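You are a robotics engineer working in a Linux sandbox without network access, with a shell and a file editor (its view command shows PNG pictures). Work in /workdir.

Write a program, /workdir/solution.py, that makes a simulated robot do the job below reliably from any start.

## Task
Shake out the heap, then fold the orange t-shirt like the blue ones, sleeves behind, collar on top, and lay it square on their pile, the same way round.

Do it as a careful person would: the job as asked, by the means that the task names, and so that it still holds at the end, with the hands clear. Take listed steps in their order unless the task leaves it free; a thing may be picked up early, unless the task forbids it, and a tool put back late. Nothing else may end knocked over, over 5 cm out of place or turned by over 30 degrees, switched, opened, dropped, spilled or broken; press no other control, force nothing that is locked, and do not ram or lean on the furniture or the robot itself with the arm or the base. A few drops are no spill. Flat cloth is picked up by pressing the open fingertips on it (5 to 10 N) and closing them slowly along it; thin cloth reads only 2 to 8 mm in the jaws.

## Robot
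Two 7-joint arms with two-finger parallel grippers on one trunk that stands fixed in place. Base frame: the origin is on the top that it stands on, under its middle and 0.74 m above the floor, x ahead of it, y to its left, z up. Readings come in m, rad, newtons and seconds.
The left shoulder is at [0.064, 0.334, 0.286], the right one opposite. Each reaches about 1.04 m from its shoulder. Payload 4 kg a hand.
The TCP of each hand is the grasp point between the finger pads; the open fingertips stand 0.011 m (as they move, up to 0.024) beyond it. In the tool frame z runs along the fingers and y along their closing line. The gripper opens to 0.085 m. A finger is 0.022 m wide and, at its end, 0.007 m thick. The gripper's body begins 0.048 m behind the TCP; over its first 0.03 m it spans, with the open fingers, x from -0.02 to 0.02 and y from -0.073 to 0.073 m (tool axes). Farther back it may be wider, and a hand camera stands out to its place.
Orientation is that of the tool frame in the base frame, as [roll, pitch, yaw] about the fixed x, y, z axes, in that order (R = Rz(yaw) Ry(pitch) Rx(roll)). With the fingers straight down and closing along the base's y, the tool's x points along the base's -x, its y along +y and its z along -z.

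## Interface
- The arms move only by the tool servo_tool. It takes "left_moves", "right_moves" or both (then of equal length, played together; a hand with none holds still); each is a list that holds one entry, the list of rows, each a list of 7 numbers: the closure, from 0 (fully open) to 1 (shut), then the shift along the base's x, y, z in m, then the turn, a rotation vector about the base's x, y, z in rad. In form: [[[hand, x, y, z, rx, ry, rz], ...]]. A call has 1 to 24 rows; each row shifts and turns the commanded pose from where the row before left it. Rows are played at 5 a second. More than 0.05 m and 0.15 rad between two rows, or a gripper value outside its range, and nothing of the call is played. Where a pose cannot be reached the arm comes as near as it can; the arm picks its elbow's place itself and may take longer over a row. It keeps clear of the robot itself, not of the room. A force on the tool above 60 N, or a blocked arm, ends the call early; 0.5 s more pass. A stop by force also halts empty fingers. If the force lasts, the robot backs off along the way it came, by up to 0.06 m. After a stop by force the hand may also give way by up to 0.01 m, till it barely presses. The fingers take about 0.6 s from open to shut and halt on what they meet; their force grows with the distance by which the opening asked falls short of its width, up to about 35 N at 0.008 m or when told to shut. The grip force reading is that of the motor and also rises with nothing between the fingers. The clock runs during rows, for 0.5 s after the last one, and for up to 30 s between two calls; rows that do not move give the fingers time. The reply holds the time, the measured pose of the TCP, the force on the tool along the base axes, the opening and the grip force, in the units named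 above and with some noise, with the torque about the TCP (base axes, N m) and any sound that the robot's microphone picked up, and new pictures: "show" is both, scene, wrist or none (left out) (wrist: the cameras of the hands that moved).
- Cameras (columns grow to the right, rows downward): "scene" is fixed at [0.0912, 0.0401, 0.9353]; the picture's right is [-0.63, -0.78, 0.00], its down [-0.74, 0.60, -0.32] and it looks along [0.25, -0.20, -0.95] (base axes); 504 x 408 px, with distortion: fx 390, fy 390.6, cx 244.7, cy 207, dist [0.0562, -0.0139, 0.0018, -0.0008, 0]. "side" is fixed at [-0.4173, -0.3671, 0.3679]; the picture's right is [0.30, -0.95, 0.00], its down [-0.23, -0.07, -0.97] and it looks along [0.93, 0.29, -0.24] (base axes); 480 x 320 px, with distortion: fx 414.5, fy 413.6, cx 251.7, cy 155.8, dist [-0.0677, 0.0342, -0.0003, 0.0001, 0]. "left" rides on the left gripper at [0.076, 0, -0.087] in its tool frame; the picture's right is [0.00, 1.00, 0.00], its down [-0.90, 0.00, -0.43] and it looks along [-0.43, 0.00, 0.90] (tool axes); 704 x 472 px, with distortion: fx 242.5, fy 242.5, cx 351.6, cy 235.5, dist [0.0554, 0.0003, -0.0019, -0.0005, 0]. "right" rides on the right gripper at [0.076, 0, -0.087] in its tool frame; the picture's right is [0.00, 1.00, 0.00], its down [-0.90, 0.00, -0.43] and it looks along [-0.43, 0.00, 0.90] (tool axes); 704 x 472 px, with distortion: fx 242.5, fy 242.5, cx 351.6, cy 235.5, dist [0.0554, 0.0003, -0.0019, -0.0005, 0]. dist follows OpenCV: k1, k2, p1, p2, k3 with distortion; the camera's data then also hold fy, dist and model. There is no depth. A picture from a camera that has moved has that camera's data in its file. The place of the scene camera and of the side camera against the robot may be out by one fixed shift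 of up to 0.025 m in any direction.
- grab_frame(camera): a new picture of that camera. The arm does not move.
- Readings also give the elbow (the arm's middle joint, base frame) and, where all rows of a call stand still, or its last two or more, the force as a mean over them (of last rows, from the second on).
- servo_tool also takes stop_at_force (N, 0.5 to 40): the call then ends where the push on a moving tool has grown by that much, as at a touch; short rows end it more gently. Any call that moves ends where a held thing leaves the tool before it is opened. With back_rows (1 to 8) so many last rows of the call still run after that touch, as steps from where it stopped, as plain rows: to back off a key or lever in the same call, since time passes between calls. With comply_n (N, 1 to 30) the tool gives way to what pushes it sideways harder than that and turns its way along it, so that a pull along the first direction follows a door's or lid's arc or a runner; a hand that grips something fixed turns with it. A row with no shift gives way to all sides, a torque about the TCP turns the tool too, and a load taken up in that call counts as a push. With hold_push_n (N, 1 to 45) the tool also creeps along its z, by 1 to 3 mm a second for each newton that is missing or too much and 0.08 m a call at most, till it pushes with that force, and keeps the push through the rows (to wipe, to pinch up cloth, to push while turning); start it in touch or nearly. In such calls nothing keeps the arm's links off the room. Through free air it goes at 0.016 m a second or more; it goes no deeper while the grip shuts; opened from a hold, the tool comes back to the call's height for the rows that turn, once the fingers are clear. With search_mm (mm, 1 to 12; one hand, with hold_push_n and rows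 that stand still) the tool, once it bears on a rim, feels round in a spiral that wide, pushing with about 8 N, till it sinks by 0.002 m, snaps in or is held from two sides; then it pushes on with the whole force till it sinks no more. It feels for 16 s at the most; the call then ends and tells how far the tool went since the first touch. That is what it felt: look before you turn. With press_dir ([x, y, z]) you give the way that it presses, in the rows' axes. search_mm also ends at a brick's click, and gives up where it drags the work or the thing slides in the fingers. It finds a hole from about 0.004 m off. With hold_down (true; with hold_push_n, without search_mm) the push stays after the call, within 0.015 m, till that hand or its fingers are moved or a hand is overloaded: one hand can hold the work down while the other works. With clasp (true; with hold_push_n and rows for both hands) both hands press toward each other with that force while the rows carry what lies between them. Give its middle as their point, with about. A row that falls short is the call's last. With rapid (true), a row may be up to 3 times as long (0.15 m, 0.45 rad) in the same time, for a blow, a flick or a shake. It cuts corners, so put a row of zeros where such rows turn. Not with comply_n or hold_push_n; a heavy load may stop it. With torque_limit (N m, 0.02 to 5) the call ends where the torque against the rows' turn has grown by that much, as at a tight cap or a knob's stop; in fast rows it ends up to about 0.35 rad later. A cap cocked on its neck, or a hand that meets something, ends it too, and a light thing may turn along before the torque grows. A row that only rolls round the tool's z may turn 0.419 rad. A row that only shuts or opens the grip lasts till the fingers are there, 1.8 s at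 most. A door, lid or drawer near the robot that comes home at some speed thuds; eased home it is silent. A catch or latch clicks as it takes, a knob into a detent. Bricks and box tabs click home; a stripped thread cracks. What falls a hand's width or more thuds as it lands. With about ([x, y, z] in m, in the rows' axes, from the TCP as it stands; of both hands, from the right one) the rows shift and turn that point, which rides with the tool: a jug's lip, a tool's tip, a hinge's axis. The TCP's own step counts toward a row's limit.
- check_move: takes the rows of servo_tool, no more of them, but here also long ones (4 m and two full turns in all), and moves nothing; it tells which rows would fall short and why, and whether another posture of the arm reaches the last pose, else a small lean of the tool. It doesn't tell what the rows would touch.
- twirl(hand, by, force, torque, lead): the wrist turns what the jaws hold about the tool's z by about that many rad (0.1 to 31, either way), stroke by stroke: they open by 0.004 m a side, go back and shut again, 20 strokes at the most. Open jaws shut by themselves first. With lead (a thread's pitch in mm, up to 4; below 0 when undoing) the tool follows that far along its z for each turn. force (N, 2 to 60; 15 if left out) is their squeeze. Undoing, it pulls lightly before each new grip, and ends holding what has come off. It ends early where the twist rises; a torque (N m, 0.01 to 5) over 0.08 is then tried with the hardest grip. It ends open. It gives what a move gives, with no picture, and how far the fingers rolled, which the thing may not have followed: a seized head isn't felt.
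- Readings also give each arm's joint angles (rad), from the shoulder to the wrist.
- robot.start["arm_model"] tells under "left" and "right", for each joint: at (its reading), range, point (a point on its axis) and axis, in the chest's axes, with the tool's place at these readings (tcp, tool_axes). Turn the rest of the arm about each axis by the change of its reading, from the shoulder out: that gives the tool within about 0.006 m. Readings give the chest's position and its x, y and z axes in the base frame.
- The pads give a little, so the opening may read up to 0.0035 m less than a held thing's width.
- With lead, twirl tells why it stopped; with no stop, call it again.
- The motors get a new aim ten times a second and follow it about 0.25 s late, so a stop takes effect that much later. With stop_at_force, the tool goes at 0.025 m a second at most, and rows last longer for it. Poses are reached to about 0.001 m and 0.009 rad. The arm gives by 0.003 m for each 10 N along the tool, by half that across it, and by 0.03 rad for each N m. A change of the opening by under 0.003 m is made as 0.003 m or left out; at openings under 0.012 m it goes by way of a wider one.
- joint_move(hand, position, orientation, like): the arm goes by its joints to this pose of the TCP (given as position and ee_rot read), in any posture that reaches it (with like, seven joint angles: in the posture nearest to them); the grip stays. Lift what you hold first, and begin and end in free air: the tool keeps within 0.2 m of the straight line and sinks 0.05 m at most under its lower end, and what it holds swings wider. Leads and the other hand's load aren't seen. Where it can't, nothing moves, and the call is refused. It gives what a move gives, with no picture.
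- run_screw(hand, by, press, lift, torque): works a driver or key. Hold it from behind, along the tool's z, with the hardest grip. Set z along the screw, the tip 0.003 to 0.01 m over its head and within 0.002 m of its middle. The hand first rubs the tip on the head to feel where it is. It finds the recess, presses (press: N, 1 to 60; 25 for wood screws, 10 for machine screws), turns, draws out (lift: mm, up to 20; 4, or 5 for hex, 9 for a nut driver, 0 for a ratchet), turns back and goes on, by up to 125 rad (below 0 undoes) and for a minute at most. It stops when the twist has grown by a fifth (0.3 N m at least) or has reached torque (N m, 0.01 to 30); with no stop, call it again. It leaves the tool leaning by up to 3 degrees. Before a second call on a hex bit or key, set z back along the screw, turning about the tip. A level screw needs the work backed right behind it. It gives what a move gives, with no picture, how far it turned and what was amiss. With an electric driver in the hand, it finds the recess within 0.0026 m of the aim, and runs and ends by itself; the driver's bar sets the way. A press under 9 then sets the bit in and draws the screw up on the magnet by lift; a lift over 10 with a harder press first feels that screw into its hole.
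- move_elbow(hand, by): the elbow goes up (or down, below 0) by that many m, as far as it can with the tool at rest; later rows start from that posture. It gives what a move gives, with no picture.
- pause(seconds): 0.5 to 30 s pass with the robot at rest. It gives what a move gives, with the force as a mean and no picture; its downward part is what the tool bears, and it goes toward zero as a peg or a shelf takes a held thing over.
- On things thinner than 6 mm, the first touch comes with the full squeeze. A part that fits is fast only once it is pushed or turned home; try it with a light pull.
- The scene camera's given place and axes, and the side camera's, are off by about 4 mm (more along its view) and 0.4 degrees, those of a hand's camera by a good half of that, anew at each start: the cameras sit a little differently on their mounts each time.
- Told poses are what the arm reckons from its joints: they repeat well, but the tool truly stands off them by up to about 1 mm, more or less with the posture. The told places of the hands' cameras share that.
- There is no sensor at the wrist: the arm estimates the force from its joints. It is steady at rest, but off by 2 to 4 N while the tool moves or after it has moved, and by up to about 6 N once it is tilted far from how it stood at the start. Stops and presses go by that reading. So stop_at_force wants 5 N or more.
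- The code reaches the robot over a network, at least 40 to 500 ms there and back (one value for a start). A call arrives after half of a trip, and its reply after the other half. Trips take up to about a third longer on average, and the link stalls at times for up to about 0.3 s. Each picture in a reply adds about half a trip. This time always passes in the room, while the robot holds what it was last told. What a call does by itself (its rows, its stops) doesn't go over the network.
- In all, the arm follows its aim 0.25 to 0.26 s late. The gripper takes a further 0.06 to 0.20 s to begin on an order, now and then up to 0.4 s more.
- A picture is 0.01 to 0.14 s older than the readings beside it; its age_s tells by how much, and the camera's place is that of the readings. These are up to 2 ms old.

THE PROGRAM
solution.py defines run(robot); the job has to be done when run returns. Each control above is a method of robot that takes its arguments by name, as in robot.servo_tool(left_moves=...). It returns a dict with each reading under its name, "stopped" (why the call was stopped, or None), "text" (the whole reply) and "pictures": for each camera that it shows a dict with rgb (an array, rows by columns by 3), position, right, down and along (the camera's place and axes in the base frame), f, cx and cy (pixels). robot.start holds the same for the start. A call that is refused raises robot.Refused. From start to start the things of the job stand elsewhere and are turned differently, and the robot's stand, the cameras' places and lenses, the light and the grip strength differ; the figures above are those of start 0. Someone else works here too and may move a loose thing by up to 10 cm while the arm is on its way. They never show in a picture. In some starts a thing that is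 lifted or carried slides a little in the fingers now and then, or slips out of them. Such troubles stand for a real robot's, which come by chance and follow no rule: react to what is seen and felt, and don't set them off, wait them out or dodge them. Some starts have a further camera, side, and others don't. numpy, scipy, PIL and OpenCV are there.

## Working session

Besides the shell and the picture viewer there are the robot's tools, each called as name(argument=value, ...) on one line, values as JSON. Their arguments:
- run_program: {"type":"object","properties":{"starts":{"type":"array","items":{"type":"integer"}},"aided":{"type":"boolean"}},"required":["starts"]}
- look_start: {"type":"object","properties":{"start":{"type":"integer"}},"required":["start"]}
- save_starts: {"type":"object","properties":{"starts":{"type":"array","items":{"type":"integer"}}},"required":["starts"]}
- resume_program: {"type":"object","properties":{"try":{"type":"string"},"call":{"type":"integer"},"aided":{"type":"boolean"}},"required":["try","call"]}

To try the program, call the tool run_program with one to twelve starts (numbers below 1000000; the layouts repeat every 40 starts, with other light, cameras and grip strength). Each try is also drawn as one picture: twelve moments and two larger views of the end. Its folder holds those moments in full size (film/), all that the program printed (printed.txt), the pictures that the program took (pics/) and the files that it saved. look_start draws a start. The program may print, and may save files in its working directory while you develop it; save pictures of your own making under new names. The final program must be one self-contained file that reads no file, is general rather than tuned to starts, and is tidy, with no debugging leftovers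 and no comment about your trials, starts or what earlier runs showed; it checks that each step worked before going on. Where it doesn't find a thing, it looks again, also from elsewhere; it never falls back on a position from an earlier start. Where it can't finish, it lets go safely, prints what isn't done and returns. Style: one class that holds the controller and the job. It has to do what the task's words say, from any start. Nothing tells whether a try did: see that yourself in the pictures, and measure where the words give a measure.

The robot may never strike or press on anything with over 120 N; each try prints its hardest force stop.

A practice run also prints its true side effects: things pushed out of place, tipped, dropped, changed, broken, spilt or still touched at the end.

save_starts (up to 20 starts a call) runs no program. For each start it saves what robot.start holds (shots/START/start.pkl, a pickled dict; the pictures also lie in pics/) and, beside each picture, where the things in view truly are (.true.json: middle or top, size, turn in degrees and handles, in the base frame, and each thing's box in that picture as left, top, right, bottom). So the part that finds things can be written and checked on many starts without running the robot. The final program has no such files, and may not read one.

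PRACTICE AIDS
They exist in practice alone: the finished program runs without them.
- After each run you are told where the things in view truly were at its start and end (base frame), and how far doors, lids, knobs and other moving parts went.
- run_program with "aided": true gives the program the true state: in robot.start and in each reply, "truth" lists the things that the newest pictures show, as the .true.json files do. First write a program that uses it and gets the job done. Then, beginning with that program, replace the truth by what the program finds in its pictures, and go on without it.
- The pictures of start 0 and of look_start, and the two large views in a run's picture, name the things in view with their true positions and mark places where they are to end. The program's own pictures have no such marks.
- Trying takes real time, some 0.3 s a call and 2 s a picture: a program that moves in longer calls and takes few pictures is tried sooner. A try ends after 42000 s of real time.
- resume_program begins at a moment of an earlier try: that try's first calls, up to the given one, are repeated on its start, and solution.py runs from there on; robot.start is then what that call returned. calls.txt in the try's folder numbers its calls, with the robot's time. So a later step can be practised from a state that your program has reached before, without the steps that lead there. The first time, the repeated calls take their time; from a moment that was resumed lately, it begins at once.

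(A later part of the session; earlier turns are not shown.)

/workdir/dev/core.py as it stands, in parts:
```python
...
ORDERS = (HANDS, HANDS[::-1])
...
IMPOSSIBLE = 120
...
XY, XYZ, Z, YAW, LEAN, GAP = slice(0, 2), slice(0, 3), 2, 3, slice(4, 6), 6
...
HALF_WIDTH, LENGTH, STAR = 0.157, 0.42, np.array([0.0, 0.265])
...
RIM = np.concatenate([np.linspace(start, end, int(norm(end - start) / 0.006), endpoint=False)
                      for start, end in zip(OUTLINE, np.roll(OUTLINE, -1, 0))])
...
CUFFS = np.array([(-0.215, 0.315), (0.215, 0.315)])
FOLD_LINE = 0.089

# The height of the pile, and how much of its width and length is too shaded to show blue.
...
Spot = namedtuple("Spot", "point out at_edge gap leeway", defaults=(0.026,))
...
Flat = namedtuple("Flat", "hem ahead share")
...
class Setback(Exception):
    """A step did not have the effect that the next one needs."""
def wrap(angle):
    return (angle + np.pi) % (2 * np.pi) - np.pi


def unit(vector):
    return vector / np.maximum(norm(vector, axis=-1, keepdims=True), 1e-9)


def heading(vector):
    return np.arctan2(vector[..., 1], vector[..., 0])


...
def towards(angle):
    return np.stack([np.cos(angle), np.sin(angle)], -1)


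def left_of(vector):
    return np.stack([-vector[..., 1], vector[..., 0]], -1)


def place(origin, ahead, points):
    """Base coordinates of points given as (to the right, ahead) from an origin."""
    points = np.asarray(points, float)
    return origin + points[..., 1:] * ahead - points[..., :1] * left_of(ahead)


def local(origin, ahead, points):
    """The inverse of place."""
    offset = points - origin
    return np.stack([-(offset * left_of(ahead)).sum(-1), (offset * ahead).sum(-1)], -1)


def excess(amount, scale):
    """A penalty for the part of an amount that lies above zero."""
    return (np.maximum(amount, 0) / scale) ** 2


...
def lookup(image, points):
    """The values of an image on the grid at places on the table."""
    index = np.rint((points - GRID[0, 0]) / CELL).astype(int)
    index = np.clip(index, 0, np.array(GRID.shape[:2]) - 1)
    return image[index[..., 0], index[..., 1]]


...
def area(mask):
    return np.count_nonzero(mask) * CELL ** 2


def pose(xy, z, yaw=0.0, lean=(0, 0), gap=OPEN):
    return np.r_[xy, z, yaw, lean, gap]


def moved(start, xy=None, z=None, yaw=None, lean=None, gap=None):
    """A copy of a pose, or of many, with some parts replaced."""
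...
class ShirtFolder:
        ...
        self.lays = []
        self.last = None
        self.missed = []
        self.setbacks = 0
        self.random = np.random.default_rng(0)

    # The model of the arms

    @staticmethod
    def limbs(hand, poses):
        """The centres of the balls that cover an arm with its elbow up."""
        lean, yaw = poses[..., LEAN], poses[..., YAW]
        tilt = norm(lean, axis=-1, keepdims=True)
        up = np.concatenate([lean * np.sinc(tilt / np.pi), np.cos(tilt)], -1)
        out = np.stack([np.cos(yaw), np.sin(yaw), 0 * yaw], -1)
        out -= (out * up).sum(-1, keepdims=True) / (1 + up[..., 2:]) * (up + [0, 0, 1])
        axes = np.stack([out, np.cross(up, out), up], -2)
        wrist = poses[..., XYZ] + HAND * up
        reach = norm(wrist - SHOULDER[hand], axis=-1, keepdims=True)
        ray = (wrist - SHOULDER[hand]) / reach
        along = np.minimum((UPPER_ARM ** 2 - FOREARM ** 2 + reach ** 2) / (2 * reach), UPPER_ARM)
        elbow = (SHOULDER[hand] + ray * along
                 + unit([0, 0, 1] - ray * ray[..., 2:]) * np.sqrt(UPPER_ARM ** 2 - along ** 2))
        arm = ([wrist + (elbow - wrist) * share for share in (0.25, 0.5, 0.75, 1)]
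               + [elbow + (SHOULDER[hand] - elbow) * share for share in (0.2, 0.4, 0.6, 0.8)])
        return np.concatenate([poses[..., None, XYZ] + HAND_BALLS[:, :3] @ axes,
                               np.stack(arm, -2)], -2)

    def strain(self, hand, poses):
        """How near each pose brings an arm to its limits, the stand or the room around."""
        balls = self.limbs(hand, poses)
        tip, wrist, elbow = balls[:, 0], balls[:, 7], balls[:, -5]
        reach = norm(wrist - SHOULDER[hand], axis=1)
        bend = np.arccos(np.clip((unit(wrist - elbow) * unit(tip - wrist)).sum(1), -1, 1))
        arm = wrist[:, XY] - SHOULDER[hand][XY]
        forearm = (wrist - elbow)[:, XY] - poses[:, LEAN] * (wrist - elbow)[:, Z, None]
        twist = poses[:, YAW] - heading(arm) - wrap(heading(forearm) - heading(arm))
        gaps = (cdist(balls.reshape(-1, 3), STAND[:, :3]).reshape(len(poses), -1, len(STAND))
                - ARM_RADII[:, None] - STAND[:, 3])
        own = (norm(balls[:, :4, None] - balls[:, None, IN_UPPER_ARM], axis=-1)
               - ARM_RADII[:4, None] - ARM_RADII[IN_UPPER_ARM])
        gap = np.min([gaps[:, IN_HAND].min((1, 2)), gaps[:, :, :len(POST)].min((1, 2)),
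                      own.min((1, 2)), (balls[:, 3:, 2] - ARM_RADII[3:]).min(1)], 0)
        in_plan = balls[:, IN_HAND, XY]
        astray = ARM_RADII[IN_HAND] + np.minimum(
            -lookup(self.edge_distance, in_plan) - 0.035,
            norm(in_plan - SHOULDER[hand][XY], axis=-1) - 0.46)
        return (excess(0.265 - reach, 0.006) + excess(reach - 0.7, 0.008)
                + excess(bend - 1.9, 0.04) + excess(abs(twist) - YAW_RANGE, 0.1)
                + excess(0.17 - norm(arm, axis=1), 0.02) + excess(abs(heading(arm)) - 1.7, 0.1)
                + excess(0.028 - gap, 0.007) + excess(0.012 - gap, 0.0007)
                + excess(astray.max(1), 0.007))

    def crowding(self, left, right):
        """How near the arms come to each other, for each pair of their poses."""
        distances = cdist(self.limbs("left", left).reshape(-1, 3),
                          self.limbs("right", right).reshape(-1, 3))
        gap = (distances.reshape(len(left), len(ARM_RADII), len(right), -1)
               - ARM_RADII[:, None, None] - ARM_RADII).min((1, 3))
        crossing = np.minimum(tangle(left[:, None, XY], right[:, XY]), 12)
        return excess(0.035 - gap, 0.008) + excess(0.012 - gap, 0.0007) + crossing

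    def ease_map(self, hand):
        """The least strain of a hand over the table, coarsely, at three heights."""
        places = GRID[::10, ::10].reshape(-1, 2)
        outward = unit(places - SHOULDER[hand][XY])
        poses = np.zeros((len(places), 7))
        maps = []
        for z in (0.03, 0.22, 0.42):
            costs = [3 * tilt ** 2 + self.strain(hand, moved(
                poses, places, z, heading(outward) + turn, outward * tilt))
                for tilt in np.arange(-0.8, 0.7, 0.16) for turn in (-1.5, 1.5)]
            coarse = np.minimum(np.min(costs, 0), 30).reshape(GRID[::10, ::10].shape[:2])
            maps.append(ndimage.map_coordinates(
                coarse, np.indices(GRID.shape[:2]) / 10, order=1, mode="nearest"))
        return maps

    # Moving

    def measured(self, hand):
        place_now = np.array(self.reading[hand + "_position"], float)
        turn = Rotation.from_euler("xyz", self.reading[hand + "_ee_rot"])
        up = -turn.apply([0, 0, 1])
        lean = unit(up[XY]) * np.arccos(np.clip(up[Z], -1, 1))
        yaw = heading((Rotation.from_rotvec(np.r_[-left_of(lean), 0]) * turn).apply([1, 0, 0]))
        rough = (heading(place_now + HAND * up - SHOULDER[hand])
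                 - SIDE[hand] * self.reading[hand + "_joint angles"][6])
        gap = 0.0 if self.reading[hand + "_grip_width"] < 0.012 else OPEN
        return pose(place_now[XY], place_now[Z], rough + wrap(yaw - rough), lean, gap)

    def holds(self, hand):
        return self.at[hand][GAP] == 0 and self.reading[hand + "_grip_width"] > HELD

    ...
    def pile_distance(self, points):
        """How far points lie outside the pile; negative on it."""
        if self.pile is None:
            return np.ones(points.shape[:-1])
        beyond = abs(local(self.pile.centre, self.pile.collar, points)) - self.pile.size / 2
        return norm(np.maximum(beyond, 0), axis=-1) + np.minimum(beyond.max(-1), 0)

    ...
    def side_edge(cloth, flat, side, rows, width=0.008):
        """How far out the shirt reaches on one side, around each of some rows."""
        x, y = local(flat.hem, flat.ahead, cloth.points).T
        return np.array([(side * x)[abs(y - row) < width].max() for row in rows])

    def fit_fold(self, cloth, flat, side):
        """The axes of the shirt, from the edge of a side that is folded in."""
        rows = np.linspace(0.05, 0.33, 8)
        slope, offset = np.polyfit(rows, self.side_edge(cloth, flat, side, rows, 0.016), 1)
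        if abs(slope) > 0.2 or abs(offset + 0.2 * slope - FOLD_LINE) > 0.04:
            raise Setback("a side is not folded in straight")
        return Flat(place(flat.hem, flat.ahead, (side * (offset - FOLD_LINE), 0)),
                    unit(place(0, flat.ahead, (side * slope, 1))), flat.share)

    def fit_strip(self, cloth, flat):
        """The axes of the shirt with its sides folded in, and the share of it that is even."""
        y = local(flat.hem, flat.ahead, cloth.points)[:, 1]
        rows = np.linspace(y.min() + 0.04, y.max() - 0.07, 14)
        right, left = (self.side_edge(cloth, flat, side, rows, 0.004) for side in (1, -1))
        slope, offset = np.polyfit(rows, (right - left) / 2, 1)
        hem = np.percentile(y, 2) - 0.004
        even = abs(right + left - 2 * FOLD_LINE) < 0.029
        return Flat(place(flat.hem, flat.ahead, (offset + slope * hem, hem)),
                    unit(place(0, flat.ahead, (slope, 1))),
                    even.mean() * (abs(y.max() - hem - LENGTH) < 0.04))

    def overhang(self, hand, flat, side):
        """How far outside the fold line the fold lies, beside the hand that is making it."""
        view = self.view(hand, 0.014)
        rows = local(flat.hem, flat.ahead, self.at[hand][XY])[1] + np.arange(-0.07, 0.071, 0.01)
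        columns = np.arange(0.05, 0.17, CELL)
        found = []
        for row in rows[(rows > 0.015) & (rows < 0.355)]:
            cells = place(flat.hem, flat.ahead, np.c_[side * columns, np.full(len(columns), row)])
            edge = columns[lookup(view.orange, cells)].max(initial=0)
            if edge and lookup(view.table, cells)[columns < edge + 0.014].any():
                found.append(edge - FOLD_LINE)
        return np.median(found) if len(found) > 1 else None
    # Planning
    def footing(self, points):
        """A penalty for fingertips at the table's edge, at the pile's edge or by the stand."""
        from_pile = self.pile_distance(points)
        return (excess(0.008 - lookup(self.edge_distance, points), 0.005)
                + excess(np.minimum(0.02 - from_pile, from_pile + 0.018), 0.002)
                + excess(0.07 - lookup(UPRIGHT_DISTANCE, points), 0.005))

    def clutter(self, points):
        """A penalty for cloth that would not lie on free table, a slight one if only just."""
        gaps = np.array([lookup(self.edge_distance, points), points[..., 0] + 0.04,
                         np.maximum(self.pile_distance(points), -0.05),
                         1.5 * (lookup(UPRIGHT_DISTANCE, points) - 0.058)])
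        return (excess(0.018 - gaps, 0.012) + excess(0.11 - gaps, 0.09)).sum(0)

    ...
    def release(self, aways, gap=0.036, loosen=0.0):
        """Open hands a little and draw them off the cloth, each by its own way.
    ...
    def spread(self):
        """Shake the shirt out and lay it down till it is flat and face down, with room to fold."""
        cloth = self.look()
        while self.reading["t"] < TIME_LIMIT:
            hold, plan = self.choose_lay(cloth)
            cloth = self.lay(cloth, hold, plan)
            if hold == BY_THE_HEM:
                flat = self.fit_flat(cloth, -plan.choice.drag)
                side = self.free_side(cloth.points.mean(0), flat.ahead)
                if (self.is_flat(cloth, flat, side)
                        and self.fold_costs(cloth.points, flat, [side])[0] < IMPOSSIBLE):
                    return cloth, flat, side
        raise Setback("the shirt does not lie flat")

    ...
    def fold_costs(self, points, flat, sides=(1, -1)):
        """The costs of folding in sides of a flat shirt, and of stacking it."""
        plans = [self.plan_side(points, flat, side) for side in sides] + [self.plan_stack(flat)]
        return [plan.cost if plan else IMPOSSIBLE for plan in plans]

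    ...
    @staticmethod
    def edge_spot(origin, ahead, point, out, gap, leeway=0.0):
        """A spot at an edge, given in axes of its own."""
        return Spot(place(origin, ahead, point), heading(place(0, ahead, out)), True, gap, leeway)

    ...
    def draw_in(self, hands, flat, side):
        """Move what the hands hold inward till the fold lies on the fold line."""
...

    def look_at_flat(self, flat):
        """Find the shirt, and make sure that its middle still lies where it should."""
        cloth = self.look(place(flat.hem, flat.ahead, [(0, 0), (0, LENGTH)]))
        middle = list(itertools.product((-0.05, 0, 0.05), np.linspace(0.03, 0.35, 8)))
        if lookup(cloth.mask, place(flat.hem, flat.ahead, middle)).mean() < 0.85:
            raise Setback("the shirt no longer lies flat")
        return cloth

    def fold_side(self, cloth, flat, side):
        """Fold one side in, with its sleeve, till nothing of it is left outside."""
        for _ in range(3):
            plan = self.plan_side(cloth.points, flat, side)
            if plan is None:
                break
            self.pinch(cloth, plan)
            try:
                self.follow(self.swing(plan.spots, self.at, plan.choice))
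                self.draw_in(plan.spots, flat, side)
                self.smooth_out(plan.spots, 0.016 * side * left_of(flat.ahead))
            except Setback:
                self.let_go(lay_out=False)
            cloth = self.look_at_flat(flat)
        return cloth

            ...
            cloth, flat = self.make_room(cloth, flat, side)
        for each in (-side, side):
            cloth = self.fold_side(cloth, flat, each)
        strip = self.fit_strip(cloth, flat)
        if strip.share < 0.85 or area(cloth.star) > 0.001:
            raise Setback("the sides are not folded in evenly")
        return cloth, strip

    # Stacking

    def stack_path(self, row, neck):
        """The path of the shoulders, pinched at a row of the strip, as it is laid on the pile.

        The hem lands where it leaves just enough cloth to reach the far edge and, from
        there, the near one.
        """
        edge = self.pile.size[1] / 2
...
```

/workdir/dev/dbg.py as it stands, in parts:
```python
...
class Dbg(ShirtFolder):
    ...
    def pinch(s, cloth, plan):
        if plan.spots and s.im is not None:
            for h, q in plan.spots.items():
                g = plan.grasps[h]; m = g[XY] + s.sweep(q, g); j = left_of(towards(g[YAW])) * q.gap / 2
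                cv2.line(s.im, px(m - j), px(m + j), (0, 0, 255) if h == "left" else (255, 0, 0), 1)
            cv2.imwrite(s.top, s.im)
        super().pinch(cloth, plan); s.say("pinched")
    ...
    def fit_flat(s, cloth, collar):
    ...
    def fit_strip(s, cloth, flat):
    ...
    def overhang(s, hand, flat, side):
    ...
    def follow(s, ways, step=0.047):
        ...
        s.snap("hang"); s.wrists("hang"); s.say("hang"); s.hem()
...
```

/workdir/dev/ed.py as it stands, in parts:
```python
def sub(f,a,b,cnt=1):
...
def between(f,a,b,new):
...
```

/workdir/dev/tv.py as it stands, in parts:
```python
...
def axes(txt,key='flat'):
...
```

```bash
cd /workdir/dev; cat dbg.py; cat ed.py; cat tv.py; cat sv.py; cat r5.py; cat x6.py | head -120
```

```text
import time, pickle, traceback
CAP = 10000
MOCK = False
class Stop(Exception): pass
class Spy:
    def __init__(s, robot, owner): s.robot, s.owner, s.start, s.Refused, s.n = robot, owner, robot.start, robot.Refused, 0
    def __getattr__(s, k):
        def call(**kw):
            s.n += 1
            o = s.owner
            try: r = getattr(s.robot, k)(**kw)
            except s.Refused as e: o.log("    REFUSED", k, str(e)[:200]); o.hist.append((k, kw, {})); raise
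            o.hist.append((k, kw, {a: b for a, b in r.items() if a != "pictures"}))
            for t in r.get("truth") or []:
                if "orange" in t["name"]: o.truth = t
            if r.get("stopped"): o.log("    stopped:", r["stopped"][:90], [r[h + "_force"] for h in HANDS])
            try:
                m = re.search(r"(left|right) hand out of reach(.*)", r.get("text", ""))
                if m and k == "servo_tool": o.log("    short row:", m[1], m[2][40:190], r[m[1] + "_joint angles"])
                if k in ("move_elbow", "joint_move"): h = kw["hand"]; o.log("   ", k, h, np.round(o.reading[h + "_joint angles"], 1), "->", np.round(r[h + "_joint angles"], 1), round(r["t"] - o.reading["t"], 1))
            except Exception: o.log("logger", traceback.format_exc())
            if k == "grab_frame": o.pic = r["pictures"][kw["camera"]]["rgb"]; o.cam = {a: b for a, b in r["pictures"][kw["camera"]].items() if a != "rgb"}
            return r
        return call
def px(p): i = (np.asarray(p) - GRID[0, 0]) / CELL; return (int(699 - i[1]), int(499 - i[0]))
class Dbg(ShirtFolder):
    def __init__(s, robot):
        s.f = open("log.txt", "w"); s.t0 = time.time(); s.hist = []; s.n = 0; s.truth = None; s.tag = "heap"; s.im = None; s.raw = robot; s.stacks = 0; s.quiet = False
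        super().__init__(Spy(robot, s))
    def log(s, *a): print(*a, file=s.f, flush=True)
    def say(s, tag):
        L = s.reading
        s.log(f"[{L['t']:.0f}s {time.time()-s.t0:.0f} #{s.robot.n}] {tag}", *[f"{h[0]} {np.round(L[h+'_position'],3).tolist()} F{L[h+'_force']} w{L[h+'_grip_width']}" for h in HANDS])
    def save(s, bgr, tag):
        s.n += 1; s.file = f"m{s.n:02d}_{tag}.png"; cv2.imwrite(s.file, bgr)
    def snap(s, tag):
        if MOCK: s.raw.shot(tag); s.save(s.raw.film[-1], "s" + tag); return
        cam = "side" if "side" in s.robot.start["pictures"] else "scene"
        s.save(s.robot.grab_frame(camera=cam)["pictures"][cam]["rgb"][..., ::-1], "s" + tag)
    def play(s, ways, **kw):
        goal = {h: np.array(w[-1]) for h, w in ways.items()}
        r = super().play(ways, **kw)
        for h in goal:
            m = s.measured(h); e = norm(m[XYZ] - goal[h][XYZ]); a = (rotation(m) * rotation(goal[h]).inv()).magnitude()
            if not r and (e > .007 or a > .08): s.log("    SHORT", h, round(e, 3), round(a, 2), goal[h].round(2), s.reading[h + "_joint angles"])
        return r
    def route(s, ways, start=None, fixed_end=False):
        r = super().route(ways, start, fixed_end)
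        if start is None and not fixed_end and r[0] > 12: s.log("    route cost", round(r[0], 1))
        return r
    def look(s, expected=None, height=None):
        c = super().look(expected, height); s.say("looked " + s.tag)
        s.im = c.view.rgb[::-1, ::-1, ::-1].copy(); s.save(s.im, s.tag); s.top = s.file
        t = s.truth
        if t: s.log("   truth", {k: np.round(t[k], 3).tolist() for k in ("own_corners", "neck", "lies_open", "top_z") if k in t}, "area", round(area(c.mask), 3), "star", round(area(c.star), 4))
        pickle.dump(s.hist, open("hist.pkl", "wb"))
        if time.time() - s.t0 > CAP + {"side": 600, "end": 1500}.get(s.tag, 0): raise Stop
        return c
    def survey(s):
        super().survey(); s.say("surveyed"); s.log("   table", round(area(s.edge_distance > 0), 3))
        np.save("edge.npy", s.edge_distance.astype("f2"))
    def find_pile(s, near):
        r = super().find_pile(near)
        if s.pile: s.log("   pile", s.pile.centre.round(3), np.degrees(heading(s.pile.collar)).round(1), s.pile.size.round(3), r)
        return r
    def plan(s, spots, choices, ways):
        t = time.time(); p = super().plan(spots, choices, ways)
        if s.quiet: return p
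        s.log(f"   plan {p.cost:.1f} ({time.time()-t:.1f}s)", [q.point.round(3).tolist() for q in spots], p.spots and {h[0]: p.grasps[h][:6].round(2).tolist() for h in p.spots}, (p.choice.end.round(2).tolist(), int(np.degrees(heading(p.choice.drag))), int(p.choice.side)) if isinstance(p.choice, Lay) else "")
        return p
    def pinch(s, cloth, plan):
        if plan.spots and s.im is not None:
            for h, q in plan.spots.items():
                g = plan.grasps[h]; m = g[XY] + s.sweep(q, g); j = left_of(towards(g[YAW])) * q.gap / 2
                cv2.line(s.im, px(m - j), px(m + j), (0, 0, 255) if h == "left" else (255, 0, 0), 1)
            cv2.imwrite(s.top, s.im)
        super().pinch(cloth, plan); s.say("pinched")
    def still_there(s, cloth, hand, point):
        r = super().still_there(cloth, hand, point)
        if not r: s.log("    ALARM"); s.save(s.view(hand).rgb[::-1, ::-1, ::-1], "moved")
        return r
    def stretch(s, limit):
        a = norm(s.at["left"][XY] - s.at["right"][XY]); r = super().stretch(limit); s.say(f"stretched {a:.3f} -> {r:.3f}"); return r
    def offers(s, cloth):
        o = list(super().offers(cloth)); s.log("   offers", [(NAME[h], round(c)) for c, h, _ in o], "diameter", round(cdist(cloth.outline, cloth.outline).max(), 3)); return o
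    def lay(s, cloth, hold, plan):
        s.tag = NAME[hold]; s.log("  LAY", s.tag, round(plan.cost, 1), (plan.choice.end.round(2).tolist(), int(np.degrees(heading(plan.choice.drag))), int(plan.choice.side)))
        return super().lay(cloth, hold, plan)
    def recognise(s, cloth, drag):
        r = super().recognise(cloth, drag); s.log("   shape", round(float(r.match), 2), r.face_up, "corners", r.corners is not None, "cuffs", r.cuffs is not None); return r
    def fit_flat(s, cloth, collar):
        r = super().fit_flat(cloth, collar); x = local(r.hem, r.ahead, cloth.points)[:, 0]
        s.log("   flat", r.hem.round(3), np.degrees(heading(r.ahead)).round(1), round(r.share, 2), round(x.min(), 3), round(x.max(), 3)); return r
    def fit_strip(s, cloth, flat):
        r = super().fit_strip(cloth, flat); q = local(r.hem, r.ahead, cloth.points)
        s.log("   strip", r.hem.round(3), np.degrees(heading(r.ahead)).round(1), round(r.share, 2), q.min(0).round(3), q.max(0).round(3), [round(np.ptp(q[abs(q[:, 1] - y) < .004, 0]), 3) for y in (.03, .12, .21, .3, .35) if y < q[:, 1].max()]); return r
    def later_cost(s, *a):
        s.quiet = True; r = super().later_cost(*a); s.quiet = False; return r
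    def plan_slide(s, *a):
        s.quiet = True; r = super().plan_slide(*a); s.quiet = False
        s.log("  SLIDE", round(r.cost, 1), r.spots and (local(a[1].hem, a[1].ahead, place(r.choice[1].hem, r.choice[1].ahead, [(0, 0), (0, LENGTH)])).round(3).tolist(), list(r.spots))); return r
    def fit_fold(s, cloth, flat, side):
        s.log("   fold edge", side, s.side_edge(cloth, flat, side, np.linspace(.05, .33, 8)).round(3), "other", s.side_edge(cloth, flat, -side, np.linspace(.05, .33, 8)).round(3), "pile", s.pile_distance(cloth.outline).min().round(3))
        s.hist.append(("fit_fold", dict(flat=tuple(flat), side=side, file=s.file), {}))
        return super().fit_fold(cloth, flat, side)
    def view(s, camera, height=None):
        s.lastview = super().view(camera, height); return s.lastview
    def overhang(s, hand, flat, side):
        r = super().overhang(hand, flat, side); im = s.lastview.rgb[::-1, ::-1, ::-1].copy()
        cv2.line(im, *[px(place(flat.hem, flat.ahead, (side * FOLD_LINE, y))) for y in (0, .4)], (255, 0, 0), 1)
        c = np.clip(px(s.at[hand][XY]), 100, (600, 400)); s.save(im[c[1] - 100:c[1] + 100, c[0] - 100:c[0] + 100], "over" + hand[0]); s.save(s.pic[..., ::-1], "overraw" + hand[0])
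        s.hist.append(("overhang", dict(hand=hand, flat=tuple(flat), side=side, at=s.at[hand].copy(), file=s.file, cam=s.cam), {}))
        s.log("   overhang", hand, None if r is None else round(r, 3), "hand at", local(flat.hem, flat.ahead, s.at[hand][XY]).round(3), s.file); return r
    def is_flat(s, *a): r = super().is_flat(*a); s.log("   is flat", r); return r
    def fold_sides(s, *a): s.tag = "side"; return super().fold_sides(*a)
    def stack(s, *a): s.tag = "end"; s.stacks += 1; return super().stack(*a)
    def wrists(s, tag):
        for h in HANDS: s.save(s.robot.grab_frame(camera=h)["pictures"][h]["rgb"][..., ::-1], "w" + tag + h[0])
    def follow(s, ways, step=0.047):
        if s.tag != "end" or step != .033: return super().follow(ways, step)
        s.log("   path", {h: local(s.pile.centre, s.pile.collar, w[:, XY]).round(3).tolist() for h, w in ways.items()})
        s.snap("hang"); s.wrists("hang"); s.say("hang"); s.hem()
        super().follow({h: w[:2] for h, w in ways.items()}, step); s.snap("mid"); s.wrists("mid"); s.say("mid"); s.hem()
        super().follow({h: w[2:] for h, w in ways.items()}, step); s.snap("down"); s.say("down"); s.hem()
    def hem(s):
        if s.truth: P = np.array(s.truth["own_corners"] + [s.truth["neck"]]); s.log("   on pile", np.c_[local(s.pile.centre, s.pile.collar, P[:, :2]), P[:, 2]].round(3).tolist(), s.truth["top_z"])
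    def is_neat(s, cloth):
        r = super().is_neat(cloth); q = local(s.pile.centre, s.pile.collar, cloth.points); s.hem(); s.snap("end")
        s.log("STACK", "OK" if r else "BAD", np.percentile(q, (0, 1, 99, 100), axis=0).round(3).T.tolist())
        s.tag = "again"
        if not r and time.time() - s.t0 > CAP - 900: raise Stop
        return r
    def do_job(s):
        try: super().do_job()
        except Setback as e: s.say("SETBACK " + str(e)[:80]); s.tag = "again"; raise
        except Stop: raise
        except Exception: s.log(traceback.format_exc()); s.tag = "again"; raise
NAME = {BY_ONE_TIP: "rope", BY_A_FLAP: "flap", BY_THE_ENDS: "diam", BY_THE_SLEEVES: "sleeves", BY_THE_HEM: "flat", TO_CHANGE_HANDS: "swap"}
def run(robot):
    e = Dbg(robot)
    try: e.work()
    except Stop: pass
    except Exception: e.log(traceback.format_exc()); print("error")
    pickle.dump(e.hist, open("hist.pkl", "wb")); e.say("end")
def sub(f,a,b,cnt=1):
    s=open(f).read(); assert s.count(a)>=1,(f,a); open(f,'w').write(s.replace(a,b,cnt))
def between(f,a,b,new):
    s=open(f).read(); i=s.index(a); j=s.index(b,i) if b else len(s); open(f,'w').write(s[:i]+new+s[j:])
H,M,V,P,D,J=('/workdir/dev/p/'+n+'.py' for n in ('1_head','2_motion','3_vision','4_plan','5_hand','6_job'))
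"""Top views saved by dbg (m*.png), with their log entries."""
import sys,glob,re,pickle,os; sys.path.insert(0,'/workdir/dev')
from core import *; from mont import mont
def looks(d):
    log=open(d+'/log.txt').read(); ms=list(re.finditer(r'\[(\d+)s \d+ #(\d+)\] looked (\w+)',log))
    fs=[f for f in sorted(glob.glob(d+'/m*.png'),key=lambda f:int(re.search(r'/m(\d+)',f)[1])) if re.search(r'_(heap|rope|flap|diam|sleeves|flat|swap|side|end|again)\.png',f)]
    out=[]
    for i,(m,f) in enumerate(zip(ms,fs)):
        assert m[3] in f,(m[3],f)
        txt=log[m.start():ms[i+1].start() if i+1<len(ms) else None]; t=re.search(r'truth (\{.*?\})',txt)
        P=re.findall(r'pile \[ ?(\S+) +(\S+) *\] (\S+) \[(\S+) +(\S+) *\]',log[:m.start()])[-1]; v=[float(x) for x in P]
        out.append(dict(t=int(m[1]),n=int(m[2]),tag=m[3],f=f,txt=txt,truth=eval(t[1]) if t else None,pile=Pile(np.array(v[:2]),towards(np.radians(v[2])),np.array(v[3:]))))
    return out
def axes(txt,key='flat'):
    m=re.search(key+r' \[ ?(\S+) +(\S+) *\] (\S+)',txt); return m and (np.array([float(m[1]),float(m[2])]),towards(np.radians(float(m[3]))))
def warp(e,o,a,xs,ys,K=900,sharp=1.2,dots=True):
    u,v=np.meshgrid(np.arange(xs[0],xs[1],1/K),np.arange(ys[1],ys[0],-1/K)); i=(place(o,a,np.dstack([u,v]))-GRID[0,0])/CELL
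    im=cv2.remap(cv2.imread(e['f']),(699-i[...,1]).astype('f4'),(499-i[...,0]).astype('f4'),cv2.INTER_CUBIC)
    im=np.uint8(np.clip(im*.9+sharp*(im-cv2.GaussianBlur(im.astype('f4'),(0,0),7)),0,255))
    if e['truth'] and dots:
        for p in e['truth']['own_corners']+[e['truth']['neck']]:
            c=local(o,a,np.array(p[:2])); cv2.circle(im,(int((c[0]-xs[0])*K),int((ys[1]-c[1])*K)),3,(255,0,0),-1)
    return im
def label(im,t): cv2.putText(im,t,(3,16),0,.6,(0,255,255),2); return im
def out(T,c,s=1): cv2.imwrite('/workdir/v/a.png',mont(T,c,s))
"""A ShirtFolder and Cloth rebuilt from saved top views."""
from tv import *
class R:
    class Refused(Exception): pass
    def __init__(s, start): s.start = start
_c = {}
def folder(d, pile, ease=False):
    if d not in _c:
        n = int(d.split('start')[-1]) % 40
        st = pickle.load(open(f'/workdir/shots/{n}/start.pkl', 'rb'))
        if 'shapes' in _c: ShirtFolder.folded_shapes = lambda s: _c['shapes']
        f = ShirtFolder(R(st)); _c['shapes'] = f.shapes
        f.edge_distance = np.load(d + '/edge.npy').astype(float); _c[d] = f
    f = _c[d]; f.pile = pile
    if ease and f.ease is None: f.ease = {h: f.ease_map(h) for h in HANDS}
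    return f
def cloth(f, e):
    im = cv2.imread(e['f']); marks = ((im == (0, 0, 255)).all(-1) | (im == (255, 0, 0)).all(-1)).astype('u1')
    rgb = np.ascontiguousarray(cv2.inpaint(im, marks, 2, cv2.INPAINT_TELEA)[::-1, ::-1, ::-1])
    f.tint = {}
    v = f.sort_colours('x', rgb, rgb.max(-1) > 8, f.edge_distance > 0.01); mask, star = f.shirt_mask(v)
    return Cloth(mask, GRID[mask], GRID[mask & ~ndimage.binary_erosion(mask)], star, v)
def flats(runs=('013', '014')):
    for r in runs:
        for d in sorted(glob.glob(f'/workdir/runs/{r}_start*')):
            try: L = looks(d)
            except Exception as x: print(d, x); continue
            for i, e in enumerate(L):
                if 'is flat True' in e['txt']: yield d, L, i
from sv import *
def plan_slide(self, cloth, flat, side, kinds):
    outline = np.c_[side * np.minimum(RIM[:, 0], FOLD_LINE), RIM[:, 1]]
    x, y = local(flat.hem, flat.ahead, cloth.points).T
    sp = []
    for k, (row, end, depth) in zip(kinds, ((.04, -1, .026), (.35, 1, .036))):
        if k == 'e':
            c = side * (self.side_edge(cloth, flat, side, [row])[0] - .022 - .005)
            sp.append(((c, end * ((end * y)[abs(x - c) < .008].max() - depth)), (0, end), depth + .01))
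        else:
            sp.append(((side * (self.side_edge(cloth, flat, side, [k])[0] - .026 - .005), k), (side, 0), .036))
    held = np.array([s[0] for s in sp]); lag = np.array([(side * .016 * (k != 'e'), 0) for k in kinds])
    options = []
    for distance, slant, turn in itertools.product(np.arange(0.03, 0.14, 0.02), (-0.4, -0.2, 0, 0.2, 0.4), np.linspace(-0.24, 0.24, 7)):
        ahead = towards(heading(flat.ahead) + turn)
        middle = place(flat.hem, flat.ahead, (side * distance, 0.2 + slant * distance))
        goal = Flat(middle - 0.2 * ahead, ahead, flat.share)
        points, ends = (place(goal.hem, goal.ahead, part) for part in (outline, held + lag))
        if abs(turn) * 0.2 < distance:
            cost = (excess(0.035 - self.pile_distance(points).min(), 0.012) + self.clutter(points).max() + self.footing(ends).sum() + 150 * distance ** 2 + 8 * slant ** 2 + 40 * turn ** 2)
            ease = min(sum(lookup(self.ease[hand][0], end) for hand, end in zip(order, ends)) for order in ORDERS)
            options.append((cost + ease, cost, goal, points))
    options.sort(key=lambda option: option[0])
    choices = [(cost + np.minimum(self.fold_costs(points, goal, [-side]), 40).sum(), (flat, goal)) for _, cost, goal, points in options[:24:2]]
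    spots = [self.edge_spot(flat.hem, flat.ahead, *s) for s in sp]
    p = self.plan(spots, lambda hands: choices, self.slide)
    if p.spots is None: return 'NONE'
    g = p.choice[1]
    return f"{p.cost:5.1f} gap {self.pile_distance(place(g.hem, g.ahead, outline)).min():.3f} {local(flat.hem, flat.ahead, place(g.hem, g.ahead, [(0, 0), (0, LENGTH)]))[:,0].round(2)}"
for d,L,i in flats(('014',)):
    j=[k for k in range(i+1,len(L)) if 'SLIDE' in L[k]['txt']]
    if not j or any(L[k]['tag']!='side' for k in range(i+1,j[0]+1)): continue
    e=L[j[0]]; f=folder(d,e['pile'],True); c=cloth(f,e); fl=Flat(*axes(L[i]['txt']),1); side=f.free_side(c.points.mean(0),fl.ahead); fl=f.fit_fold(c,fl,side)
    print(d[-4:],*[f"{k} {plan_slide(f,c,fl,side,k)} |" for k in ((.085,.3),('e','e'),(.06,'e'),(.06,.365))],flush=True)
"""mock from a flat shirt"""
import sys,time; sys.path.insert(0,'/workdir/dev')
import mock; from mock import Mock, os, np
S=int(sys.argv[1])
G={}; exec(open('/workdir/dev/core.py').read()+open('/workdir/dev/dbg.py').read().replace('MOCK = False','MOCK = True'),G)
class Proxy:
    def __init__(s,m): s.m=m; s.start=m.start; s.Refused=m.Refused; s.film=m.film; s.shot=m.shot
    def __getattr__(s,k): return lambda **kw: getattr(s.m,k)(**kw)
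d=f'/workdir/runs/mock_start{S}'; os.system(f'rm -rf {d}'); os.makedirs(d); os.chdir(d)
m=Mock(S,bend=.018); t=time.time()
D=G['Dbg']; orig=D.spread
def spread(s):
    if s.lays: raise G['Stop']
    l=s.lay_places(G['BY_THE_HEM'],G['HANDS'])[0][1]; c=l.end-.184*l.drag
    m.flat(c,float(G['heading'](-l.drag)),False); s.centre=c; cloth=s.look(); s.lays.append(G['Laid'](G['BY_THE_HEM'],l))
    flat=s.fit_flat(cloth,-l.drag); side=s.free_side(cloth.points.mean(0),flat.ahead); s.log('is flat',s.is_flat(cloth,flat,side)); s.log(s.fold_costs(cloth.points,flat)); return cloth,flat,side
D.spread=spread
G['run'](Proxy(m))
open('log.txt','a').write('\n'.join(map(str,m.notes))+f'\nmingap {m.mingap} t {m.t} real {time.time()-t}\n')
```

```bash
cd /workdir/dev; cat > e015a.py <<'EOF'
from ed import *
sub(H,"FOLD_LINE = 0.089\n","")
sub(H,'''def pose(xy, z,''','''def fold_line(row):
    """How far from its middle the shirt is folded at a row. The hem end goes underneath."""
    return 0.086 + 0.02 * row


def pose(xy, z,''')

between(V,"    def fit_fold(self, cloth, flat, side):","    def fit_strip",'''    def fit_fold(self, cloth, flat, side):
        """The axes of the shirt, from the edge of a side that is folded in.

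        Where too little is folded in, half of that is left to make the strip wider.
        """
        rows = np.linspace(0.05, 0.33, 8)
        errors = self.side_edge(cloth, flat, side, rows, 0.016) - fold_line(rows)
        slope, offset = np.polyfit(rows, errors, 1)
        if abs(slope) > 0.2 or abs(offset + 0.2 * slope) > 0.04:
            raise Setback("a side is not folded in straight")
        spare = np.median(errors[:4] + self.side_edge(cloth, flat, -side, rows[:4])) - HALF_WIDTH
        offset -= np.clip(spare / 2, 0, 0.01)
        return Flat(place(flat.hem, flat.ahead, (side * offset, 0)),
                    unit(place(0, flat.ahead, (side * slope, 1))), flat.share)

''')
sub(V,"even = abs(right + left - 2 * FOLD_LINE) < 0.029","even = abs(right + left - 2 * fold_line(rows - hem)) < 0.029")
sub(V,"(rows < 0.355)","(rows < 0.375)")
sub(V,"found.append(edge - FOLD_LINE)\n        return np.median(found) if len(found) > 1 else None","found.append(edge + 0.004 - fold_line(row))\n        return np.median(found) if len(found) > 1 else 0.0")
sub(V,'"""How far outside the fold line the fold lies, beside the hand that is making it."""','"""How far outside the fold line the fold is seen, beside the hand that is making it."""')

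sub(J,"flat = self.fit_flat(cloth, -plan.choice.drag)\n","flat = self.fit_flat(cloth, self.fit_flat(cloth, -plan.choice.drag).ahead)\n")
between(J,"    @staticmethod\n    def swing(","    def look_at_flat",'''    @staticmethod
    def swing(spots, grasps, choice, further=(0, 0)):
        """Ways that fold pinched spots over, about the fold line or one `further` in.

        The hands rise and sink as fast as they advance, so that the fold rolls into place.
        """
        flat, side = choice
        inward = side * left_of(flat.ahead)
        ways = {}
        for hand, extra in zip(spots, further):
            grasp = grasps[hand]
            pinched = grasp[XY] - 0.022 * grasp[LEAN]
            column, row = local(flat.hem, flat.ahead, pinched)
            flap = max(side * column - fold_line(row) + 0.0055 + extra, 0.0125)
            apex = min(0.5 + 0.007 / flap, 0.7)
            low, high = grasp[Z] + 0.015, max(flap + 0.025, grasp[Z] + 0.017)
            shares, heights = np.array([
                (0, low), (apex / 2, (low + high) / 2), (apex, high), (apex, high),
                ((apex + 1) / 2, (high + 0.037) / 2 + 0.1 * flap), (1, 0.037)]).T
            end = moved(grasp, pinched + 2 * flap * inward, lean=0.3 * inward)
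            ways[hand] = moved(grasp + np.outer(shares, end - grasp), z=heights)
        return ways

    def plan_side(self, points, flat, side):
        """How to fold in what lies beyond the fold line on one side; None if nothing does."""
        x, y = (local(flat.hem, flat.ahead, points) * (side, 1)).T
        beyond = x > fold_line(y) + 0.024
        rows = []
        if np.sum(beyond & (y < 0.2)) > 10:
            rows.append(max(y[beyond].min(), -0.005) + 0.022)
        if np.sum(beyond & (y >= 0.2)) > 10:
            rows.append(y[np.argmax((x + 0.4 * y) * beyond * (y >= 0.2))] - 0.024)
        if len(rows) == 2 and rows[1] - rows[0] < 0.13:
            del rows[0]
        spots = []
        for row in rows:
            flap = max(x[abs(y - row) < 0.008].max() - 0.026 - fold_line(row), 0.005)
            spots.append(self.edge_spot(flat, (side * (fold_line(row) + flap), row), (side, 0),
                                        0.036, np.clip(flap - 0.04, 0.013, 0.039)))
        return self.plan(spots, lambda hands: [(0, (flat, side))], self.swing) if spots else None

    def fold_over(self, plan):
        """Swing what the hands hold over, and back and over again if the fold lies amiss."""
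        grasps, further = dict(self.at), np.zeros(len(plan.spots))
        ways = self.swing(plan.spots, grasps, plan.choice, further)
        self.follow(ways, step=0.025)
        for _ in range(2):
            errors = np.array([self.overhang(hand, *plan.choice) for hand in plan.spots])
            better = np.clip(further + np.clip(errors, -0.01, 0.015), -0.012, 0.02)
            if abs(better - further).max() < 0.005:
                return
            further, back = better, {hand: way[-2:0:-1] for hand, way in ways.items()}
            ways = self.swing(plan.spots, grasps, plan.choice, further)
            self.follow({hand: np.vstack([back[hand], way[2:]]) for hand, way in ways.items()},
                        step=0.025)

''')
sub(J,'''    def edge_spot(origin, ahead, point, out, gap, leeway=0.0):
        """A spot at an edge, given in axes of its own."""
        return Spot(place(origin, ahead, point), heading(place(0, ahead, out)), True, gap, leeway)''','''    def edge_spot(flat, point, out, gap, leeway=0.0):
        """A spot at an edge, given in the shirt's axes."""
        return Spot(place(flat.hem, flat.ahead, point), heading(place(0, flat.ahead, out)), True,
                    gap, leeway)''')
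sub(J,'''                self.follow(self.swing(plan.spots, self.at, plan.choice))
                self.draw_in(plan.spots, flat, side)
''','''                self.fold_over(plan)
''')
between(J,"    @staticmethod\n    def slide(","    # Stacking",'''    @staticmethod
    def slide(spots, grasps, choice):
        """Ways that draw the shirt along the table from one set of axes to another.

        A hand that pulls the way it has pinched goes farther by what its pinch has gathered.
        """
        flat, goal = choice
        across = left_of(goal.ahead)
        shares, rises = np.array([(0.05, 0.008), (0.5, 0.01), (0.95, 0.01), (1, 0.005)]).T
        ways = {}
        for hand, spot in spots.items():
            grasp = grasps[hand]
            end = moved(grasp, place(goal.hem, goal.ahead, local(flat.hem, flat.ahead, grasp[XY]))
                        + 0.016 * (towards(spot.out) @ across) * across,
                        yaw=grasp[YAW] + wrap(heading(goal.ahead) - heading(flat.ahead)))
            ways[hand] = moved(grasp + np.outer(shares, end - grasp), z=grasp[Z] + rises)
        return ways

    def plan_slide(self, cloth, flat, side):
        """How to draw the shirt away from the pile by the side that is folded in.

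        The shoulder is pinched from its end, since a pinch from the side would lift the sleeve.
        """
        outline = np.c_[side * np.minimum(RIM[:, 0], fold_line(RIM[:, 1])), RIM[:, 1]]
        hip, shoulder = side * (self.side_edge(cloth, flat, side, (0.06, 0.35)) - (0.026, 0.022))
        row = self.end_edge(cloth, flat, [shoulder])[0] - 0.036
        spots = [self.edge_spot(flat, (hip, 0.06), (side, 0), 0.036),
                 self.edge_spot(flat, (shoulder, row), (0, 1), 0.046)]
        held = np.array([(hip + side * 0.016, 0.06), (shoulder, row)])
        options = []
        for distance, slant, turn in itertools.product(
                np.arange(0.03, 0.14, 0.02), (-0.4, -0.2, 0, 0.2, 0.4), np.linspace(-0.24, 0.24, 7)):
            ahead = towards(heading(flat.ahead) + turn)
            middle = place(flat.hem, flat.ahead, (side * distance, 0.2 + slant * distance))
            goal = Flat(middle - 0.2 * ahead, ahead, flat.share)
            points, ends = (place(goal.hem, goal.ahead, part) for part in (outline, held))
            if abs(turn) * 0.2 < distance:
                cost = (excess(0.035 - self.pile_distance(points).min(), 0.012)
                        + self.clutter(points).max() + self.footing(ends).sum()
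                        + 150 * distance ** 2 + 8 * slant ** 2 + 40 * turn ** 2)
                ease = min(sum(lookup(self.ease[hand][0], end) for hand, end in zip(order, ends))
                           for order in ORDERS)
                options.append((cost + ease, cost, goal, points))
        options.sort(key=lambda option: option[0])
        choices = [(cost + np.minimum(self.fold_costs(points, goal, [-side]), 40).sum(), (flat, goal))
                   for _, cost, goal, points in options[:24:2]]
        return self.plan(spots, lambda hands: choices, self.slide)

    def make_room(self, cloth, flat, side):
        """Draw the shirt clear of the pile, which also pulls its other side flat."""
        for margin in (0.02, -0.005, -0.02):
            if (self.pile_distance(cloth.outline).min() > margin
                    and self.fold_costs(cloth.points, flat, [-side])[0] < IMPOSSIBLE):
                break
            plan = self.plan_slide(cloth, flat, side)
            if plan.spots is None:
                break
            self.pinch(cloth, plan)
            self.follow(self.slide(plan.spots, self.at, plan.choice), step=0.025)
            self.release({hand: 0.018 * towards(spot.out) for hand, spot in plan.spots.items()},
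                         gap=0.042)
            cloth = self.look_at_flat(plan.choice[1])
            flat = self.fit_fold(cloth, plan.choice[1], side)
        return cloth, flat

    def fold_sides(self, cloth, flat, side):
        """Fold both sides in, the free one first. Returns the strip that is left, and its axes."""
        cloth = self.fold_side(cloth, flat, side)
        cloth, flat = self.make_room(cloth, self.fit_fold(cloth, flat, side), side)
        for each in (-side, side):
            cloth = self.fold_side(cloth, flat, each)
        strip = self.fit_strip(cloth, flat)
        if strip.share < 0.85 or area(cloth.star) > 0.001:
            raise Setback("the sides are not folded in evenly")
        return cloth, strip

''')
sub(V,'''    def fit_fold(self''','''    @staticmethod
    def end_edge(cloth, flat, columns):
        """How far the shirt reaches at the end of its collar, around each of some columns."""
        x, y = local(flat.hem, flat.ahead, cloth.points).T
        return np.array([y[abs(x - column) < 0.008].max() for column in columns])

    def fit_fold(self''')
EOF
python3 e015a.py; grep -n "FOLD_LINE" p/*.py dbg.py; ls ../runs | grep 014; ls ../runs/014_start4008
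```

```text
dbg.py:112:        cv2.line(im, *[px(place(flat.hem, flat.ahead, (side * FOLD_LINE, y))) for y in (0, .4)], (255, 0, 0), 1)
011_start1014
014_start4001
014_start4002
014_start4006
014_start4008
014_start4009
014_start4012
014_start4014
014_start4018
014_start4023
014_start4024
014_start4031
014_start4036
calls.txt
edge.npy
film.png
hist.pkl
log.txt
m01_heap.png
m02_rope.png
m03_rope.png
m04_diam.png
m05_sleeves.png
m06_sleeves.png
m07_flat.png
m08_overl.png
m09_overrawl.png
m10_overr.png
m11_overrawr.png
m12_side.png
m13_side.png
m14_overl.png
m15_overrawl.png
m16_overr.png
m17_overrawr.png
m18_side.png
m19_shang.png
m20_whangl.png
m21_whangr.png
m22_smid.png
m23_wmidl.png
m24_wmidr.png
m25_sdown.png
m26_end.png
m27_send.png
m28_again.png
m29_rope.png
m30_rope.png
m31_diam.png
m32_rope.png
m33_diam.png
printed.txt
solution.py
```

```bash
cd /workdir; grep -E "path|hang|mid |down |on pile|STACK|strip" runs/014_start4008/log.txt | cut -c1-330; cat dev/r2.py; cat dev/p2.py
```

```text
   overhang left -0.005 hand at [0.049 0.017] m09_overrawl.png
   overhang right 0.001 hand at [0.047 0.318] m11_overrawr.png
    stopped: stopped in row 3 (right hand): the force on the tool changed by as much as was asked; the  [[0.2, 1.4, 3.4], [-0.9, -0.4, 3.7]]
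    stopped: stopped in row 2 (right hand): the force on the tool changed by as much as was asked; the  [[-0.8, 2.0, 2.1], [0.5, 0.8, -1.2]]
    stopped: stopped in row 2 (right hand): the force on the tool changed by as much as was asked; the  [[-0.8, 2.0, 2.1], [0.8, -0.1, -0.1]]
   overhang left -0.003 hand at [-0.037  0.02 ] m15_overrawl.png
   overhang right 0.001 hand at [0.01  0.304] m17_overrawr.png
   strip [ 0.049 -0.049] -39.4 1.0 [-0.096 -0.008] [0.097 0.436] [np.float64(0.188), np.float64(0.188), np.float64(0.189), np.float64(0.186), np.float64(0.187)]
   path {'left': [[0.072, 0.059], [0.072, -0.135], [0.072, -0.068], [0.072, -0.016], [0.072, 0.029], [0.072, 0.059]], 'right': [[-0.072, 0.059], [-0.072, -0.135], [-0.072, -0.068], [-0.072, -0.016], [-0.072, 0.029], [-0.072, 0.059]]}
[493s 6766 #215] hang l [0.518, 0.1, 0.486] F[-2.3, 1.3, 2.8] w0.0043 r [0.422, -0.007, 0.487] F[0.2, 2.7, 0.0] w0.0029
   on pile [[-0.11, 0.06, 0.065], [0.035, 0.074, 0.085], [0.018, 0.109, 0.366], [-0.12, 0.104, 0.331], [0.019, 0.05, 0.467]] 0.487
[498s 6901 #219] mid l [0.663, -0.03, 0.276] F[-2.4, 3.2, 2.6] w0.0043 r [0.568, -0.136, 0.277] F[1.3, 1.7, -0.3] w0.0029
   on pile [[-0.099, 0.063, 0.024], [0.034, 0.077, 0.057], [0.009, -0.084, 0.162], [-0.111, -0.083, 0.124], [0.014, -0.151, 0.256]] 0.277
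[502s 6988 #221] down l [0.519, 0.099, 0.08] F[-0.2, -1.8, 4.8] w0.0043 r [0.423, -0.008, 0.079] F[1.7, 1.0, 2.6] w0.0032
   on pile [[-0.097, 0.062, 0.025], [0.038, 0.079, 0.059], [0.016, 0.036, 0.05], [-0.133, -0.002, 0.007], [0.018, 0.043, 0.069]] 0.081
   on pile [[-0.096, 0.081, 0.02], [0.043, 0.145, 0.006], [0.005, 0.09, 0.046], [-0.137, 0.006, 0.009], [0.002, 0.144, 0.03]] 0.077
STACK BAD [[-0.143, -0.128, 0.116, 0.13], [-0.102, -0.087, 0.16, 0.175]]
"""r2.py run start[:k],...: strip with pinches, and the end, both with the collar up (the end mirrored)"""
from tv import *
T=[]
for s in sys.argv[2].split(','):
    s,k=(s+':0').split(':')[:2]; L=looks(f'/workdir/runs/{sys.argv[1]}_start{s}')
    i=[i for i,e in enumerate(L) if e['tag']=='end'][int(k)]; e=L[i-1]; o,a=axes(e['txt'],'strip')
    A=label(warp(e,o,a,(-.14,.14),(-.03,.46),1300),s)
    for x in (-.09,0,.09): cv2.line(A,(int((x+.14)*1300),0),(int((x+.14)*1300),25),(255,255,255),1)
    p=L[i]['pile']; B=warp(L[i],p.centre,p.collar,(-.14,.14),(-.14,.14),1300)
    w,h=p.size/2; cv2.rectangle(B,(int((.14-w)*1300),int((.14-h)*1300)),(int((.14+w)*1300),int((.14+h)*1300)),(255,255,255),1)
    T.append(np.vstack([A[:,:364],B[:,::-1][:,:364]]))
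out(T,len(T))
"""p2.py run starts regex: raw pictures of the stack"""
from tv import *
T=[]
for s in sys.argv[2].split(','):
    for f in sorted(glob.glob(f'/workdir/runs/{sys.argv[1]}_start{s}/m*.png')):
        if re.search(sys.argv[3],f): T.append(label(cv2.resize(cv2.imread(f),(480,322)),s+' '+f.split('/')[-1][1:-4]))
out(T,int(sys.argv[4]))
```

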